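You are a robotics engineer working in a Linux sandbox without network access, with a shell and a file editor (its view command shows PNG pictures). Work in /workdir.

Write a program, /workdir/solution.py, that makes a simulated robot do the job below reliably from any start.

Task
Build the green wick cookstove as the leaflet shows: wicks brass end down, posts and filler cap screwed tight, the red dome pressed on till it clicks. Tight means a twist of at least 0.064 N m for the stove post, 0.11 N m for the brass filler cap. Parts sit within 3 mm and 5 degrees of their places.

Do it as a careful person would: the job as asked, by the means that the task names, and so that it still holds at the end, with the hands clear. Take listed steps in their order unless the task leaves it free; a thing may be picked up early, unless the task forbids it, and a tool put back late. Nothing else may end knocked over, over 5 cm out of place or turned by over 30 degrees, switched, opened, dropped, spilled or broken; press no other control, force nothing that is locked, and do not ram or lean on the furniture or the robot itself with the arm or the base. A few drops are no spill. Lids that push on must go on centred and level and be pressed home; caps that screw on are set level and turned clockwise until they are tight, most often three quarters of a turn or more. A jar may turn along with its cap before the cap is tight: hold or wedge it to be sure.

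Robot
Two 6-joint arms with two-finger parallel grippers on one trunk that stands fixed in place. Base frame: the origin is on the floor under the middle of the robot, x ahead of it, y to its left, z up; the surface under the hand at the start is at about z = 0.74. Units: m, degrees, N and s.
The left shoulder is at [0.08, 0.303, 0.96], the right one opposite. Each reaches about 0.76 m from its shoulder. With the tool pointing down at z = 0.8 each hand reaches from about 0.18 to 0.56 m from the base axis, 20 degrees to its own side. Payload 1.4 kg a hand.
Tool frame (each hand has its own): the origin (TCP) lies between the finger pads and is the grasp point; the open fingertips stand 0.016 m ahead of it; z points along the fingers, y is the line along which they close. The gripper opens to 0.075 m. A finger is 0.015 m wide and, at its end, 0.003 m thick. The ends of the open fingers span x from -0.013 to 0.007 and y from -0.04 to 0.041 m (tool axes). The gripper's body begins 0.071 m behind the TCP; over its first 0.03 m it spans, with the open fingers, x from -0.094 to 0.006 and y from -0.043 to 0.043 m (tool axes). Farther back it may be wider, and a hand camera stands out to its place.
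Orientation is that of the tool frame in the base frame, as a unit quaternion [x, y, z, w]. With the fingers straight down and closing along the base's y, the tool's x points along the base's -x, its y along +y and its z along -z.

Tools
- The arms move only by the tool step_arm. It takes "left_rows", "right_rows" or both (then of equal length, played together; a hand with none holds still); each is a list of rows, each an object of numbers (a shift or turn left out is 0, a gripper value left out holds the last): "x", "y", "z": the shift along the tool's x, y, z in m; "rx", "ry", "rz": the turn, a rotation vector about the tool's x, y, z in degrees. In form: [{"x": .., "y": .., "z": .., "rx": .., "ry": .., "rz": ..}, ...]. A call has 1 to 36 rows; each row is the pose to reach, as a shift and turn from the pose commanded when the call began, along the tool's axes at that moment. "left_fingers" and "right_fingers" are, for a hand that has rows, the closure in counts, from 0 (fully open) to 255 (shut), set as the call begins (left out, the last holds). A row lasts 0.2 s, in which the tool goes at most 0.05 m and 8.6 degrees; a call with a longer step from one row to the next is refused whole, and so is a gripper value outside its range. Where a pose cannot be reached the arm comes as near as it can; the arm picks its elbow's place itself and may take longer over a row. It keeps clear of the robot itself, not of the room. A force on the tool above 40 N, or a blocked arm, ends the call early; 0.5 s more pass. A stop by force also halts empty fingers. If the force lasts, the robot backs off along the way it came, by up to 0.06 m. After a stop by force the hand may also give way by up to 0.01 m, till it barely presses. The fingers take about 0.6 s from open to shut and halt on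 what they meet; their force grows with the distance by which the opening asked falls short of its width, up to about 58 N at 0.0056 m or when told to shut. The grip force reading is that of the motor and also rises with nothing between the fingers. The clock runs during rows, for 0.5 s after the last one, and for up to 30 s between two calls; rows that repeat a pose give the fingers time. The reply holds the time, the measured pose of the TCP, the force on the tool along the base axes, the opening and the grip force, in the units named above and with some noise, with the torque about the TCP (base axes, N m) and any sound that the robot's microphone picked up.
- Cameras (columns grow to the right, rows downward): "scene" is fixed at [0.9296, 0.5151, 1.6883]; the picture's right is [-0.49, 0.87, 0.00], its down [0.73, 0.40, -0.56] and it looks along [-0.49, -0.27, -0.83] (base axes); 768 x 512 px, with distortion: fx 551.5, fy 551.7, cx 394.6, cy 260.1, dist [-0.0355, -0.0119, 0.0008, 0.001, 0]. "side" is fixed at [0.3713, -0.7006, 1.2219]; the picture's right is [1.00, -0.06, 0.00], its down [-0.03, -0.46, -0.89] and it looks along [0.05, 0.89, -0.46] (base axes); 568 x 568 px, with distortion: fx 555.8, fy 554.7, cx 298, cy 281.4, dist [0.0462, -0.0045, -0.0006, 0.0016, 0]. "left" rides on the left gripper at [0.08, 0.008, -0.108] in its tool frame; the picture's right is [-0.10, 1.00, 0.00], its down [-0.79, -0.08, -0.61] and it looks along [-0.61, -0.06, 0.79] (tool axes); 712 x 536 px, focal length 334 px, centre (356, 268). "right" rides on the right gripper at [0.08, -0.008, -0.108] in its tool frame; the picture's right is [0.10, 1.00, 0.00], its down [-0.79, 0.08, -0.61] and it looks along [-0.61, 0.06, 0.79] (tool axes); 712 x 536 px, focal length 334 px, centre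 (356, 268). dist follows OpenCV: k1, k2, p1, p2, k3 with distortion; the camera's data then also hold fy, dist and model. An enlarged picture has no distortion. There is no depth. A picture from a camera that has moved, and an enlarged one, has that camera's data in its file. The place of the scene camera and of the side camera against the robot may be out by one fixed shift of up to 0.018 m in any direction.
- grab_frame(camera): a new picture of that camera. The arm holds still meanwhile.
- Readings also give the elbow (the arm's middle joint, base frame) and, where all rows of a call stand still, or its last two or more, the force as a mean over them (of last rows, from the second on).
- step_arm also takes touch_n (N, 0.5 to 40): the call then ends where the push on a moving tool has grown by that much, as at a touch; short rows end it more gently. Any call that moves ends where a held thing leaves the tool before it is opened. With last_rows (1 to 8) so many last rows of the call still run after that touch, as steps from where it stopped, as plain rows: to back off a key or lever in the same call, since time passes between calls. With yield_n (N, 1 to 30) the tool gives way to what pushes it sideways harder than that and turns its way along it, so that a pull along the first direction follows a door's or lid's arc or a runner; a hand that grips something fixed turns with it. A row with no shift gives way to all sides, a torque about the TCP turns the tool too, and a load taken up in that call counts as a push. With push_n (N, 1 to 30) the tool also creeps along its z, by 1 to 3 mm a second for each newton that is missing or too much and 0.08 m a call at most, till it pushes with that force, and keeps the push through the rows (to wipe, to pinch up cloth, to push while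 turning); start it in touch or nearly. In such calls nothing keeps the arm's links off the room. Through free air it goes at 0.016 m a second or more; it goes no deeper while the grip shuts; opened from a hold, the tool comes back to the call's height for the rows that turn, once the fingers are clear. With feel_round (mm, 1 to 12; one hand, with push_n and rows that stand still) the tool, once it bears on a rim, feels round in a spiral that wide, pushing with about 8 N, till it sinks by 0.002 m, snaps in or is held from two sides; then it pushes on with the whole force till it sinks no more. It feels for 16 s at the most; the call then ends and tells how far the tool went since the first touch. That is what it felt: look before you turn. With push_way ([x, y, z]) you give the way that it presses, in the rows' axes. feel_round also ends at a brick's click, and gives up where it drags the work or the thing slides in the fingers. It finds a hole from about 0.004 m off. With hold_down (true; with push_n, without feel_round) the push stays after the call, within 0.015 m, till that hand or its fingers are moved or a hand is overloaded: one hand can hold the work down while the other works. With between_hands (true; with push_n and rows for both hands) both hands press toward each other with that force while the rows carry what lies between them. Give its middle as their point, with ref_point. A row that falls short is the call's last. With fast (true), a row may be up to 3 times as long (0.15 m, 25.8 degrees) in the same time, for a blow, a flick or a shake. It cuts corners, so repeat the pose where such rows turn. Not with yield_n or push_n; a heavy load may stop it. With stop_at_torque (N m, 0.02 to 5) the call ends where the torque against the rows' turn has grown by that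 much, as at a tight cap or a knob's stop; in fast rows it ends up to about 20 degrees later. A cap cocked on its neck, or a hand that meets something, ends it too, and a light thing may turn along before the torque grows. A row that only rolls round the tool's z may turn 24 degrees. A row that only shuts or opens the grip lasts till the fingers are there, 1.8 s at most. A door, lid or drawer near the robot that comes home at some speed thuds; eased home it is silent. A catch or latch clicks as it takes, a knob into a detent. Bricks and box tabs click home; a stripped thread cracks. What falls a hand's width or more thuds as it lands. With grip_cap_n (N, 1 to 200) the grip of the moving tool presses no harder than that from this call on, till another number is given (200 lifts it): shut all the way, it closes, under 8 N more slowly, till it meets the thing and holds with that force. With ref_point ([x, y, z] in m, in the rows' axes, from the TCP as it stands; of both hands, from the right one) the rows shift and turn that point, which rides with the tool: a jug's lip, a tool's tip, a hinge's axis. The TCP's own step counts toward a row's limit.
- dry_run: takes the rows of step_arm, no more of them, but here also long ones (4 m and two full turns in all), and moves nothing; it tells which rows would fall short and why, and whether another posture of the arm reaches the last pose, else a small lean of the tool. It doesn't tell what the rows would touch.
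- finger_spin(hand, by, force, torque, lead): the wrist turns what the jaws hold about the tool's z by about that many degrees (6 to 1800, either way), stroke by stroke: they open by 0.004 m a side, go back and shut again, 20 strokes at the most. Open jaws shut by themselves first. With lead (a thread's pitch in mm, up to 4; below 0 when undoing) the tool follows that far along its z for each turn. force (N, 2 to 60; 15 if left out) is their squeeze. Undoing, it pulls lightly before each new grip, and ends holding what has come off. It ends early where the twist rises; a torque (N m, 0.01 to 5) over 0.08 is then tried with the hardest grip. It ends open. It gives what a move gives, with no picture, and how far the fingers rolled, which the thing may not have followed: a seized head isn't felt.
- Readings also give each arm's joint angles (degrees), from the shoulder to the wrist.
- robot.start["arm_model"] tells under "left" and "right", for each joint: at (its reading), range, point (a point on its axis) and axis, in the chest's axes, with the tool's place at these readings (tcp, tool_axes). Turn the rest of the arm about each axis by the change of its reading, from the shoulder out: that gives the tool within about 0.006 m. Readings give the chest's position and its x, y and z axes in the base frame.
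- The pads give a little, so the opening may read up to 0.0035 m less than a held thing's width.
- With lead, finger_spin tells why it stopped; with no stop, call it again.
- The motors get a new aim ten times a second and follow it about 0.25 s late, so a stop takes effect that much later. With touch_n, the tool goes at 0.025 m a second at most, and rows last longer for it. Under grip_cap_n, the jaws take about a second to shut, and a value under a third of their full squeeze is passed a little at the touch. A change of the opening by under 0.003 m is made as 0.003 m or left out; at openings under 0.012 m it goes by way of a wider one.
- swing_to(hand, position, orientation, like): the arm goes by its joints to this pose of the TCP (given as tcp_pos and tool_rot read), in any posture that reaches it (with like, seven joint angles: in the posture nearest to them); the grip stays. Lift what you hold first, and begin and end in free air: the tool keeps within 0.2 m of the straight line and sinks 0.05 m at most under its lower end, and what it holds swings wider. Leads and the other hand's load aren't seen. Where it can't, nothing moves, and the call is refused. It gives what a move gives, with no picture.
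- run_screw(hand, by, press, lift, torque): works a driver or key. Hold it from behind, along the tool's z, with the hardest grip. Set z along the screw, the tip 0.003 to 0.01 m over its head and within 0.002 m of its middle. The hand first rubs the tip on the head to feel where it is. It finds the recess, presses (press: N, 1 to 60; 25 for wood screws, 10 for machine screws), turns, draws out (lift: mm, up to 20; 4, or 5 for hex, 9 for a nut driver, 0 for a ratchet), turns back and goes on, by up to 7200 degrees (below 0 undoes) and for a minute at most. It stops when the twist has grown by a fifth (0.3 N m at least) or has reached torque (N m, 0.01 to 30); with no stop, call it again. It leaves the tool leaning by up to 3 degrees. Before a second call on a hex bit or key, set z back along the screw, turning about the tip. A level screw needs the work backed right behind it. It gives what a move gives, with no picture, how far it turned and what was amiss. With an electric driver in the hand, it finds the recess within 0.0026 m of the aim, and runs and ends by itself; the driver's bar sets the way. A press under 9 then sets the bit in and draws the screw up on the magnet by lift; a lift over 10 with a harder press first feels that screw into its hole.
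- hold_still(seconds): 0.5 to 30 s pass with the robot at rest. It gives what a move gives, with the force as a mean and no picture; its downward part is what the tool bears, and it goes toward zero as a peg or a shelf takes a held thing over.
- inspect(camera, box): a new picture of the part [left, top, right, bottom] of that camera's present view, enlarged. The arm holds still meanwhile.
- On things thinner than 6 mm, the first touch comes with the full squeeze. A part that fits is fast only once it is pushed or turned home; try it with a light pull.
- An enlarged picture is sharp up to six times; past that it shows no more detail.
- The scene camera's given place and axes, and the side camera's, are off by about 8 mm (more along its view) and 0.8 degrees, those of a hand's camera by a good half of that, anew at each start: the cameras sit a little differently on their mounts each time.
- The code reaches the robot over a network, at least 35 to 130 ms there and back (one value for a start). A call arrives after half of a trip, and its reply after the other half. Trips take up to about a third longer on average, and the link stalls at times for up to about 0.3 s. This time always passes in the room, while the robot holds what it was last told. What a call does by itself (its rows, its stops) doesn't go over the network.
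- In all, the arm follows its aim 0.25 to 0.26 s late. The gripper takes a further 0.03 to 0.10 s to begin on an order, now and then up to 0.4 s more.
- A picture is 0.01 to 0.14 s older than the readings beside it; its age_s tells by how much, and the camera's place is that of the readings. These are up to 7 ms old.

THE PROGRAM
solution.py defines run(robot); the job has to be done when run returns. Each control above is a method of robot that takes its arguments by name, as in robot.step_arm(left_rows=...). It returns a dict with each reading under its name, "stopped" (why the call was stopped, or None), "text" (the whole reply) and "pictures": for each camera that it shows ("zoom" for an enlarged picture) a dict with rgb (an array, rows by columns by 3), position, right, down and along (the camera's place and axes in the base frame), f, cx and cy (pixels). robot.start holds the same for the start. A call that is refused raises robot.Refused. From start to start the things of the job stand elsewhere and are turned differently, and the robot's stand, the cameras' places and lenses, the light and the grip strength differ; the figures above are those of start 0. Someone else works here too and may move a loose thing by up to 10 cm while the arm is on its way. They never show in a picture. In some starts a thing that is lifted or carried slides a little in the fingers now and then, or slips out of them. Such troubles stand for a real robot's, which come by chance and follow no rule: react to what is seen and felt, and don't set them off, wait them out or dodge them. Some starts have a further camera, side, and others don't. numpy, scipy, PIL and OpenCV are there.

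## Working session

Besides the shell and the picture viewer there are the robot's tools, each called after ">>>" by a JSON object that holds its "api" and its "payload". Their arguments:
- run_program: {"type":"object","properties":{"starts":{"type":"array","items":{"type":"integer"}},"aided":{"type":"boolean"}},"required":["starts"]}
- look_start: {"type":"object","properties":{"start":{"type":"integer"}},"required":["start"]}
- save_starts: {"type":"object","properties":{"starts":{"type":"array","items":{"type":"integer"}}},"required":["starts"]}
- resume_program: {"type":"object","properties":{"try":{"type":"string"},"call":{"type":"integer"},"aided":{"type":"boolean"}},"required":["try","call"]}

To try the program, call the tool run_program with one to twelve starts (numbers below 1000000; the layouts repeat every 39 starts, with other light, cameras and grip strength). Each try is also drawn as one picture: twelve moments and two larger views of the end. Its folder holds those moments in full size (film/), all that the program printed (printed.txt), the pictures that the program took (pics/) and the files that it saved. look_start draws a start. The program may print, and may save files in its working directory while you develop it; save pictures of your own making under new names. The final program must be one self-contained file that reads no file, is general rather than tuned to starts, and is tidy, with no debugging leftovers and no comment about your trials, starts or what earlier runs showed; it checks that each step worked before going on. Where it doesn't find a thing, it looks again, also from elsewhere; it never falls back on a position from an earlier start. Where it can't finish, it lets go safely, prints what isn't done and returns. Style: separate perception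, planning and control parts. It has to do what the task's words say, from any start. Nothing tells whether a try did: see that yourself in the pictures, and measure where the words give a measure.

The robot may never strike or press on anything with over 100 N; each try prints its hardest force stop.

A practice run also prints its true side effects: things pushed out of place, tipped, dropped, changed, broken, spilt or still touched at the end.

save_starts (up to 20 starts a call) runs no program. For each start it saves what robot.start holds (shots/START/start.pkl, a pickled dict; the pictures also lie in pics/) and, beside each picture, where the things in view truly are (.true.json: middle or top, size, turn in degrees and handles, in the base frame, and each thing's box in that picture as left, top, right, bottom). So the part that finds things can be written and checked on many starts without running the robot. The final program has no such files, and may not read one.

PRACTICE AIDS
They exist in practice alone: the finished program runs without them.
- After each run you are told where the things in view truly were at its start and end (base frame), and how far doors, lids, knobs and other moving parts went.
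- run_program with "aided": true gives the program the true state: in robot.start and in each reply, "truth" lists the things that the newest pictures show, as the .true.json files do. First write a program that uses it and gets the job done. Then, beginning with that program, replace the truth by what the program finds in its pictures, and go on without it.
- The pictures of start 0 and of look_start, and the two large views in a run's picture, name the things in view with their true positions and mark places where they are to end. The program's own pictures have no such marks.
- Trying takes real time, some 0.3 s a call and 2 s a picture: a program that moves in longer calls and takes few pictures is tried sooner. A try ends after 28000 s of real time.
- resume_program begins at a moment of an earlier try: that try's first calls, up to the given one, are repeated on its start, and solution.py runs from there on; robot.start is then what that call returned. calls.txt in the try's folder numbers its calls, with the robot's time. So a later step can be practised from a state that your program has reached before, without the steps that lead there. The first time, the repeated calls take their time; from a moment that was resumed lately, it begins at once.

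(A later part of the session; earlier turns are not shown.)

View /workdir/v/m.png

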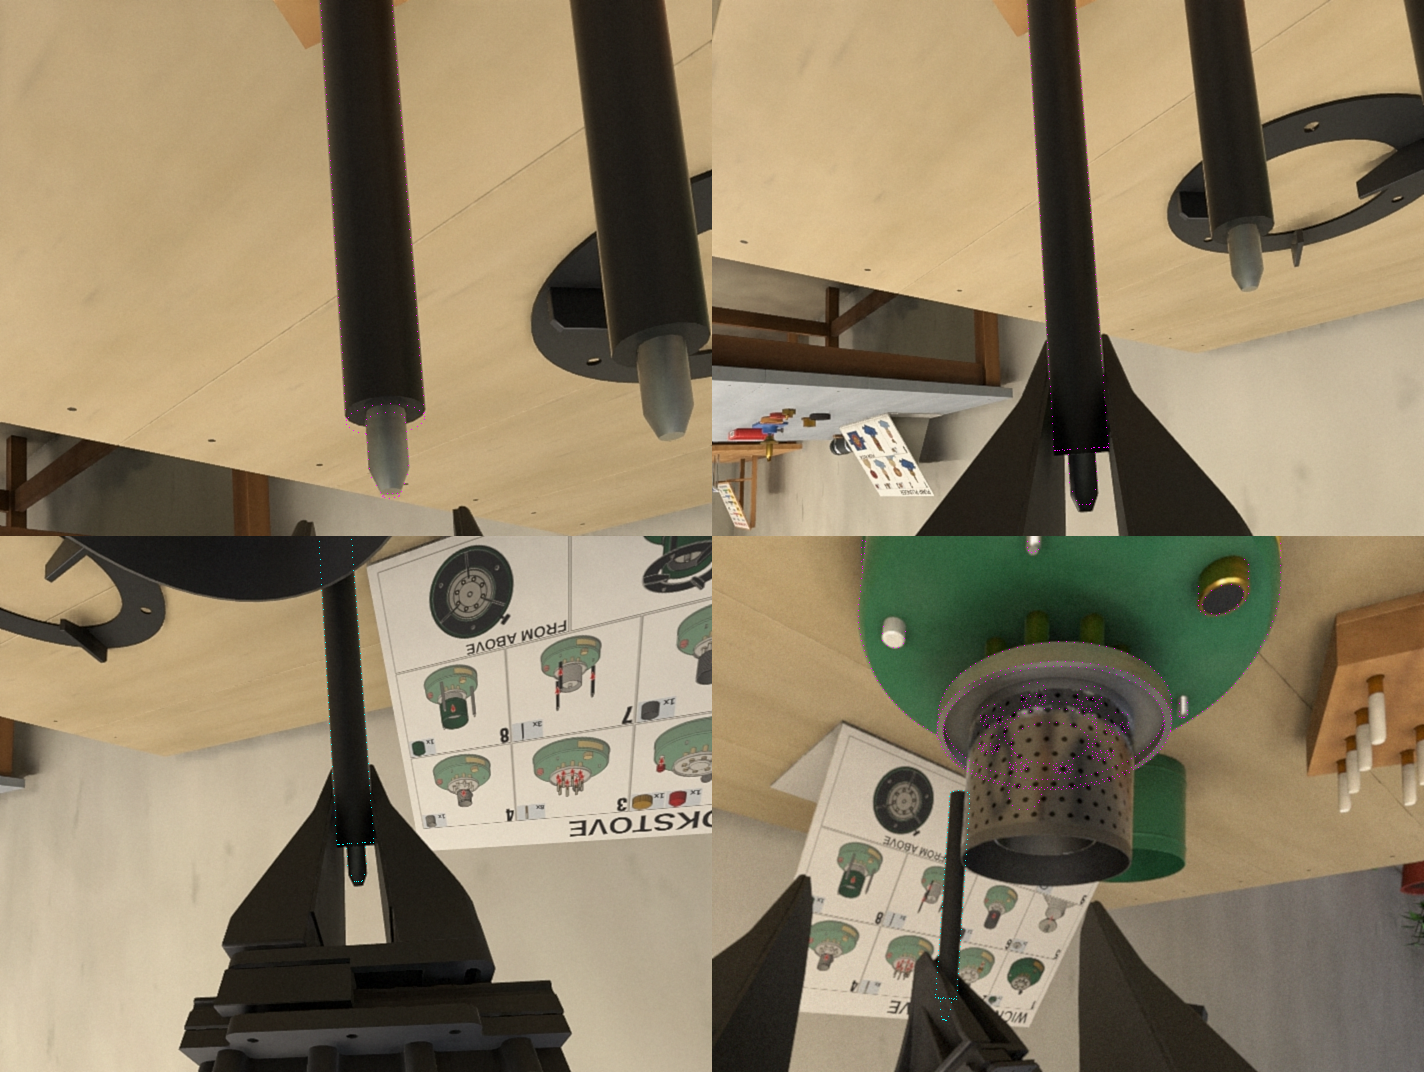

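```bash
cd /workdir && ls && wc -l src/*.py && ls runs | tail -20
```

```text
__pycache__
bak
build.py
dbg.py
dev.txt
dv.py
ed.py
fit1.py
lg.py
mock.py
mockall.sh
mont.py
mouth.py
pics
prof.py
rep.py
replay.py
runs
shapefit.py
shots
show.py
solution.py
src
start0
t1.py
t10.py
t11.py
t12.py
t13.py
t14.py
t15.py
t16.py
t17.py
t18.py
t19.py
t2.py
t20.py
t21.py
t22.py
t23.py
t24.py
t25.py
t26.py
t27.py
t28.py
t29.py
t3.py
t30.py
t31.py
t32.py
t33.py
t34.py
t35.py
t36.py
t37.py
t38.py
t39.py
t4.py
t40.py
t41.py
t5.py
t6.py
t7.py
t8.py
t9.py
v
   134 src/arm.py
   125 src/belief.py
    97 src/devrec.py
    12 src/exp0.py
    32 src/exp1.py
    10 src/exp10.py
    11 src/exp11.py
    12 src/exp12.py
    23 src/exp13.py
    48 src/exp14.py
    22 src/exp15.py
    35 src/exp16.py
    12 src/exp17.py
    21 src/exp18.py
    17 src/exp19.py
    59 src/exp2.py
     9 src/exp20.py
    42 src/exp21.py
    24 src/exp22.py
     6 src/exp23.py
    39 src/exp3.py
    31 src/exp3a.py
    20 src/exp4.py
    23 src/exp5.py
    31 src/exp6.py
    32 src/exp7.py
    32 src/exp8.py
    17 src/exp9.py
    25 src/exp_base.py
   125 src/eyes.py
   112 src/finding.py
   310 src/fitter.py
    10 src/head.py
   119 src/job.py
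   124 src/kin.py
    92 src/old_survey.py
   108 src/parts.py
   160 src/planning.py
   197 src/room.py
   180 src/shapes.py
   141 src/staging.py
   191 src/vision.py
   148 src/work.py
  3018 total
026_start30
026_start33
027_start0
027_start21
028_start1
028_start2
029_start3
029_start4
030_start10
030_start11
030_start12
030_start15
030_start17
030_start5
030_start6
030_start9
031_start12
031_start6
032_start12
032_start6
```

```bash
cd /workdir && cat src/head.py src/kin.py src/shapes.py
```

```text
"""Builds the wick cookstove as its leaflet shows, with two arms and their hand cameras.

The file has four parts:
  geometry    poses, the arm's kinematics and the shapes of all things
  perception  fits those shapes to the edges in the pictures and keeps a Kalman filter over things, arms and cameras
  planning    chooses grips, routes and places, and where to tow the tank so that the arms reach all of it
  control     moves the arms, fits one part after another and checks each of them

Lengths are in metres and angles in degrees, unless a comment says mm.
"""
import numpy as np
from scipy.spatial.transform import Rotation

UP = np.array([0.0, 0.0, 1.0])
CAMERA, CAMERA_PITCH = np.array([0.0798, 0.0, -0.1077]), 37.73


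def unit(v):
    v = np.asarray(v, float)
    return v / np.linalg.norm(v)


def rot(vector):
    """Rotation matrix of a rotation vector in radians."""
    x, y, z = vector
    angle = np.sqrt(x * x + y * y + z * z)
    k = np.array([[0.0, -z, y], [z, 0.0, -x], [-y, x, 0.0]])
    if angle < 1e-9:
        return np.eye(3) + k
    return np.eye(3) + np.sin(angle) / angle * k + (1 - np.cos(angle)) / angle ** 2 * (k @ k)


def rotvec(matrix):
    return Rotation.from_matrix(matrix).as_rotvec()


def rot_z(degrees):
    return rot([0, 0, np.radians(degrees)])


def pose(position=(0, 0, 0), axes=None):
    t = np.eye(4)
    t[:3, 3] = position
    if axes is not None:
        t[:3, :3] = axes
    return t


def inv(t):
    return pose(-t[:3, :3].T @ t[:3, 3], t[:3, :3].T)


def apply(t, points):
    return np.asarray(points, float) @ t[:3, :3].T + t[:3, 3]


def blend(a, b, share):
    return pose(a[:3, 3] + share * (b[:3, 3] - a[:3, 3]), a[:3, :3] @ rot(share * rotvec(a[:3, :3].T @ b[:3, :3])))


def raised(t, height):
    return pose(height * UP) @ t


def bearing(vector):
    return np.degrees(np.arctan2(vector[1], vector[0]))


def wrap(degrees):
    return (degrees + 180.0) % 360.0 - 180.0


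def tool_axes(heading, lean):
    """Jaws level, fingers leaning from straight down toward the compass heading (degrees)."""
    s, c = np.sin(np.radians(lean)), np.cos(np.radians(lean))
    return rot_z(heading) @ np.array([[-c, 0, s], [0, 1, 0], [-s, 0, -c]])


class Kinematics:
    """One arm. Angles in degrees: swing, shoulder, elbow, wrist pitch, wrist yaw, roll."""
    UPPER, FORE, FORE_SIDE, WRIST, HAND, CRANK, SHOULDER = 0.264, 0.245, 0.06, 0.074, 0.1663, 0.044, 0.02
    LOW = np.array([-148.0, -88.0, 2.0, -88.0, -88.0, -118.0])
    HIGH = np.array([148.0, 118.0, 175.0, 88.0, 88.0, 118.0])

    def __init__(self, side):
        self.sign = 1.0 if side == 'left' else -1.0
        self.base = np.array([0.06, 0.3 * self.sign, 0.96])

    def camera_mount(self):
        axes = rot_z(5.59 * self.sign) @ rot([0, -np.radians(CAMERA_PITCH), 0]) @ rot_z(90)
        return pose(CAMERA + (0, 0.0078 * self.sign, 0), axes)

    def from_readings(self, a):
        return np.array([-self.sign * a[0], a[1], a[3], a[4], self.sign * (a[5] - 90.0), self.sign * a[6]])

    def frames(self, q):
        """Points and axes of the six joints, and the tool's pose."""
        q = np.radians(q)
        r = rot([0, 0, q[0]])
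        points, axes = [self.base], [UP]
        p = self.base + r @ [self.SHOULDER, 0, 0]
        for angle, link in ((q[1], (0, 0, self.UPPER)), (q[2], (-self.FORE_SIDE, 0, self.FORE)), (q[3], (0, 0, self.WRIST))):
            points.append(p)
            axes.append(r[:, 1])
            r = r @ rot([0, angle, 0])
            p = p + r @ link
        points.append(p)
        axes.append(-r[:, 0])
        r = r @ rot([-q[4], 0, 0])
        points.append(p)
        axes.append(-r[:, 2])
        r = r @ rot([0, 0, -q[5]])
        return np.array(points), np.array(axes), pose(p + r @ [self.CRANK, 0, self.HAND], r)

    def forward(self, q):
        return self.frames(q)[2]

    def inverse(self, t):
        """Joint angles for a tool pose, and the slack left in the arm's stretch (m, below 0: out of reach)."""
        r = t[:3, :3]
        w = t[:3, 3] - r @ [self.CRANK, 0, self.HAND] - self.base
        swing = np.arctan2(w[1], w[0])
        r = rot([0, 0, -swing]) @ r
        yaw = np.arcsin(np.clip(r[1, 2], -1, 1))
        pitch = np.arctan2(r[0, 2], r[2, 2]) % (2 * np.pi)
        rest = (rot([0, pitch, 0]) @ rot([-yaw, 0, 0])).T @ r
        roll = -np.arctan2(rest[1, 0], rest[0, 0])
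        out = np.hypot(w[0], w[1]) - self.SHOULDER - self.WRIST * np.sin(pitch)
        high = w[2] - self.WRIST * np.cos(pitch)
        fore, span = np.hypot(self.FORE, self.FORE_SIDE), np.hypot(out, high)
        bend = np.arccos(np.clip((span ** 2 - self.UPPER ** 2 - fore ** 2) / (2 * self.UPPER * fore), -1, 1))
        shoulder = np.arctan2(out, high) - np.arctan2(fore * np.sin(bend), self.UPPER + fore * np.cos(bend))
        elbow = bend + np.arctan2(self.FORE_SIDE, self.FORE)
        return np.degrees([swing, shoulder, elbow, pitch - shoulder - elbow, yaw, roll]), self.UPPER + fore - span
from kin import *
from scipy.spatial import ConvexHull
from copy import copy

MM = 1e-3

# How the colour (r, g, b) steps when going from outside a thing's outline into it.
ANY, DARK, GREEN, WHITE, BRASS, RED = ((0, 0, 0), (-1, -1, -1), (-1, 1, 0), (0, 0, 1), (1, 0.3, -1.3), (1, -1, 0))


class Edges:
    """Points on edges, with the edge's direction, the way out of the thing, a weight and a colour step."""
    FIELDS = ('point', 'along', 'out', 'weight', 'step')

    def __init__(self, point, along, out, weight, step):
        n = len(point)
        self.point = np.reshape(point, (n, 3))
        self.along, self.out, self.step = (np.broadcast_to(np.asarray(v, float), (n, 3)) for v in (along, out, step))
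        self.weight = np.broadcast_to(np.asarray(weight, float), (n,))

    def __getitem__(self, keep):
        return Edges(*(getattr(self, f)[keep] for f in self.FIELDS))

    def __len__(self):
        return len(self.point)

    def moved(self, t):
        r = t[:3, :3].T
        return Edges(apply(t, self.point), self.along @ r, self.out @ r, self.weight, self.step)

    @classmethod
    def join(cls, many):
        many = list(many) or [Edges(np.zeros((0, 3)), UP, UP, 0, ANY)]
        return cls(*(np.concatenate([getattr(e, f) for e in many]) for f in cls.FIELDS))


def line_edges(a, b, out, weight, step, gap):
    n = int(np.linalg.norm(b - a) / gap)
    share = ((np.arange(n) + 0.5) / max(n, 1))[:, None]
    return Edges(a + share * (b - a), unit(b - a), out, weight, step)


class Lathe:
    """A solid turned about an upright axis. The profile holds (radius, height, weight of that edge) in mm and
    runs with the solid on its left. A weight below 0 counts only where the edge is part of the outline."""

    def __init__(self, profile, step=ANY, at=(0, 0), sides=1.0, solid=True):
        profile = np.array(profile, float)
        self.rz, self.weight = profile[:, :2] * MM, profile[:, 2]
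        self.at, self.step, self.sides, self.solid = np.array([at[0], at[1], 0.0]) * MM, np.array(step, float), sides, solid
        run = np.diff(self.rz, axis=0)
        self.normal = np.c_[run[:, 1], -run[:, 0]] / np.linalg.norm(run, axis=1)[:, None]
        self.level = np.sum(self.normal * self.rz[:-1], axis=1)

    def shifted(self, shift):
        other = copy(self)
        other.at = self.at + np.asarray(shift) * MM
        return other

    def edges(self, eye, gap):
        e = eye - self.at
        found = []
        for i, ((r, z), weight) in enumerate(zip(self.rz, self.weight)):
            if weight == 0 or r == 0:
                continue
            n = int(np.clip(2 * np.pi * r / gap, 10, 160))
            a = (np.arange(n) + 0.5) * 2 * np.pi / n
            radial = np.c_[np.cos(a), np.sin(a), np.zeros(n)]
            pair = [(i - 1) % len(self.normal), i % len(self.normal)]
            facing = [self.normal[k, 0] * (radial @ e) + self.normal[k, 1] * e[2] > self.level[k] for k in pair]
            outline = facing[0] != facing[1]
            out = self.normal[pair].sum(axis=0)
            ring = Edges(self.at + r * radial + z * UP, radial[:, [1, 0, 2]] * [-1, 1, 0], out[0] * radial + out[1] * UP,
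                         abs(weight), outline[:, None] * self.step)
            found.append(ring[outline | (facing[0] & (weight > 0))])
        for k, (nr, nz) in enumerate(self.normal):
            cosine = (self.level[k] - nz * e[2]) / (nr * np.hypot(e[0], e[1]) + 1e-12)
            if self.sides and nr > 0.5 and abs(cosine) < 1:
                for a in np.arctan2(e[1], e[0]) + np.arccos(cosine) * np.array([-1, 1]):
                    radial = np.array([np.cos(a), np.sin(a), 0.0])
                    ends = [self.at + r * radial + z * UP for r, z in self.rz[k:k + 2]]
                    found.append(line_edges(*ends, nr * radial + nz * UP, self.sides, self.step, gap))
        return found

    def hides(self, eye, points):
        hidden = np.zeros(len(points), bool)
        if not self.solid:
            return hidden
        p = points - self.at
        d = eye - points
        d = d / np.linalg.norm(d, axis=1)[:, None]
        aa, bb, cc = d[:, 0] ** 2 + d[:, 1] ** 2, p[:, 0] * d[:, 0] + p[:, 1] * d[:, 1], p[:, 0] ** 2 + p[:, 1] ** 2
        near = np.flatnonzero(cc - np.minimum(bb, 0) ** 2 / (aa + 1e-12) < (self.rz[:, 0].max() + 1e-6) ** 2)
        if len(near) == 0:
            return hidden
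        aa, bb, cc, pz, dz = (v[near, None] for v in (aa, bb, cc, p[:, 2], d[:, 2]))
        nr, nz = self.normal.T
        k0, k1 = self.level - nz * pz, nz * dz
        a, b, c = nr ** 2 * aa - k1 ** 2, nr ** 2 * bb + k0 * k1, nr ** 2 * cc - k0 ** 2
        spread = np.where(nr == 0, 0.0, b * b - a * c)
        run = np.diff(self.rz, axis=0)
        for sign in (-1, 1):
            t = (-b + sign * np.sqrt(np.abs(spread))) / (a + 1e-18)
            dr, dh = np.sqrt(np.abs(aa * t * t + 2 * bb * t + cc)) - self.rz[:-1, 0], pz + t * dz - self.rz[:-1, 1]
            share = (dr * run[:, 0] + dh * run[:, 1]) / np.sum(run ** 2, axis=1)
            hit = (spread >= 0) & (t > 0.7 * MM) & (share >= 0) & (share <= 1) & (np.abs(dr * nr + dh * nz) < 1e-5)
            hidden[near] |= hit.any(axis=1)
        return hidden


class Spot(Lathe):
    """A flat round patch, such as the mouth of a hole, whose colour steps all round."""

    def __init__(self, radius, height, step, at=(0, 0), weight=1.0):
        super().__init__([(radius, height - 0.1, 0), (radius, height, weight), (0, height, 0)], step, at, 0, False)

    def edges(self, eye, gap):
        return [Edges(e.point, e.along, (e.point - self.at) * [1, 1, 0], e.weight, self.step) for e in super().edges(eye, gap)]


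class Hull:
    """A convex solid given by its corners in mm."""

    def __init__(self, corners, step=ANY, weight=1.0, crease=0.0):
        self.corners = np.array(corners, float) * MM
        self.step, self.weight, self.crease = np.array(step, float), weight, crease
        hull = ConvexHull(self.corners)
        self.planes = hull.equations
        self.lines = [(np.intersect1d(hull.simplices[i], hull.simplices[k]), i, k)
                      for i, around in enumerate(hull.neighbors) for k in around
                      if i < k and self.planes[i, :3] @ self.planes[k, :3] < 0.9999]

    def edges(self, eye, gap):
        facing = self.planes[:, :3] @ eye + self.planes[:, 3] > 0
        found = []
        for ends, i, k in self.lines:
            outline = facing[i] != facing[k]
            weight = self.weight if outline else self.crease * facing[i]
            if weight:
                found.append(line_edges(*self.corners[ends], self.planes[i, :3] + self.planes[k, :3], weight, self.step * outline, gap))
        return found

    def hides(self, eye, points):
        d = eye - points
        rate = d / np.linalg.norm(d, axis=1)[:, None] @ self.planes[:, :3].T
        t = -(points @ self.planes[:, :3].T + self.planes[:, 3]) / np.where(rate == 0, 1e-12, rate)
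        enter, leave = np.where(rate < 0, t, 0).max(axis=1), np.where(rate >= 0, t, np.inf).min(axis=1)
        return (leave > enter + 0.7 * MM) & (enter < np.linalg.norm(d, axis=1))


class Wire:
    """A chain of straight outline edges (corners in mm) that hides nothing."""

    def __init__(self, corners, out, step):
        self.corners, self.out, self.step = np.array(corners, float) * MM, np.array(out, float), step

    def edges(self, eye, gap):
        return [line_edges(a, b, self.out, 1.0, self.step, gap / 2) for a, b in zip(self.corners, self.corners[1:])]

    def hides(self, eye, points):
        return np.zeros(len(points), bool)


def box(x, y, z, turn=0.0, **style):
    return Hull([rot_z(turn) @ [a, b, c] for a in x for b in y for c in z], **style)


def polar(radius, degrees):
    return radius * np.array([np.cos(np.radians(degrees)), np.sin(np.radians(degrees))])


def hidden_by(bodies, eye, points):
    """Which points lie behind any of the bodies, each given as (solids, pose)."""
    hidden = np.zeros(len(points), bool)
    for solids, t in bodies:
        back = inv(t)
        e, p = apply(back, eye), apply(back, points)
        for solid in solids:
            hidden |= solid.hides(e, p)
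    return hidden
```

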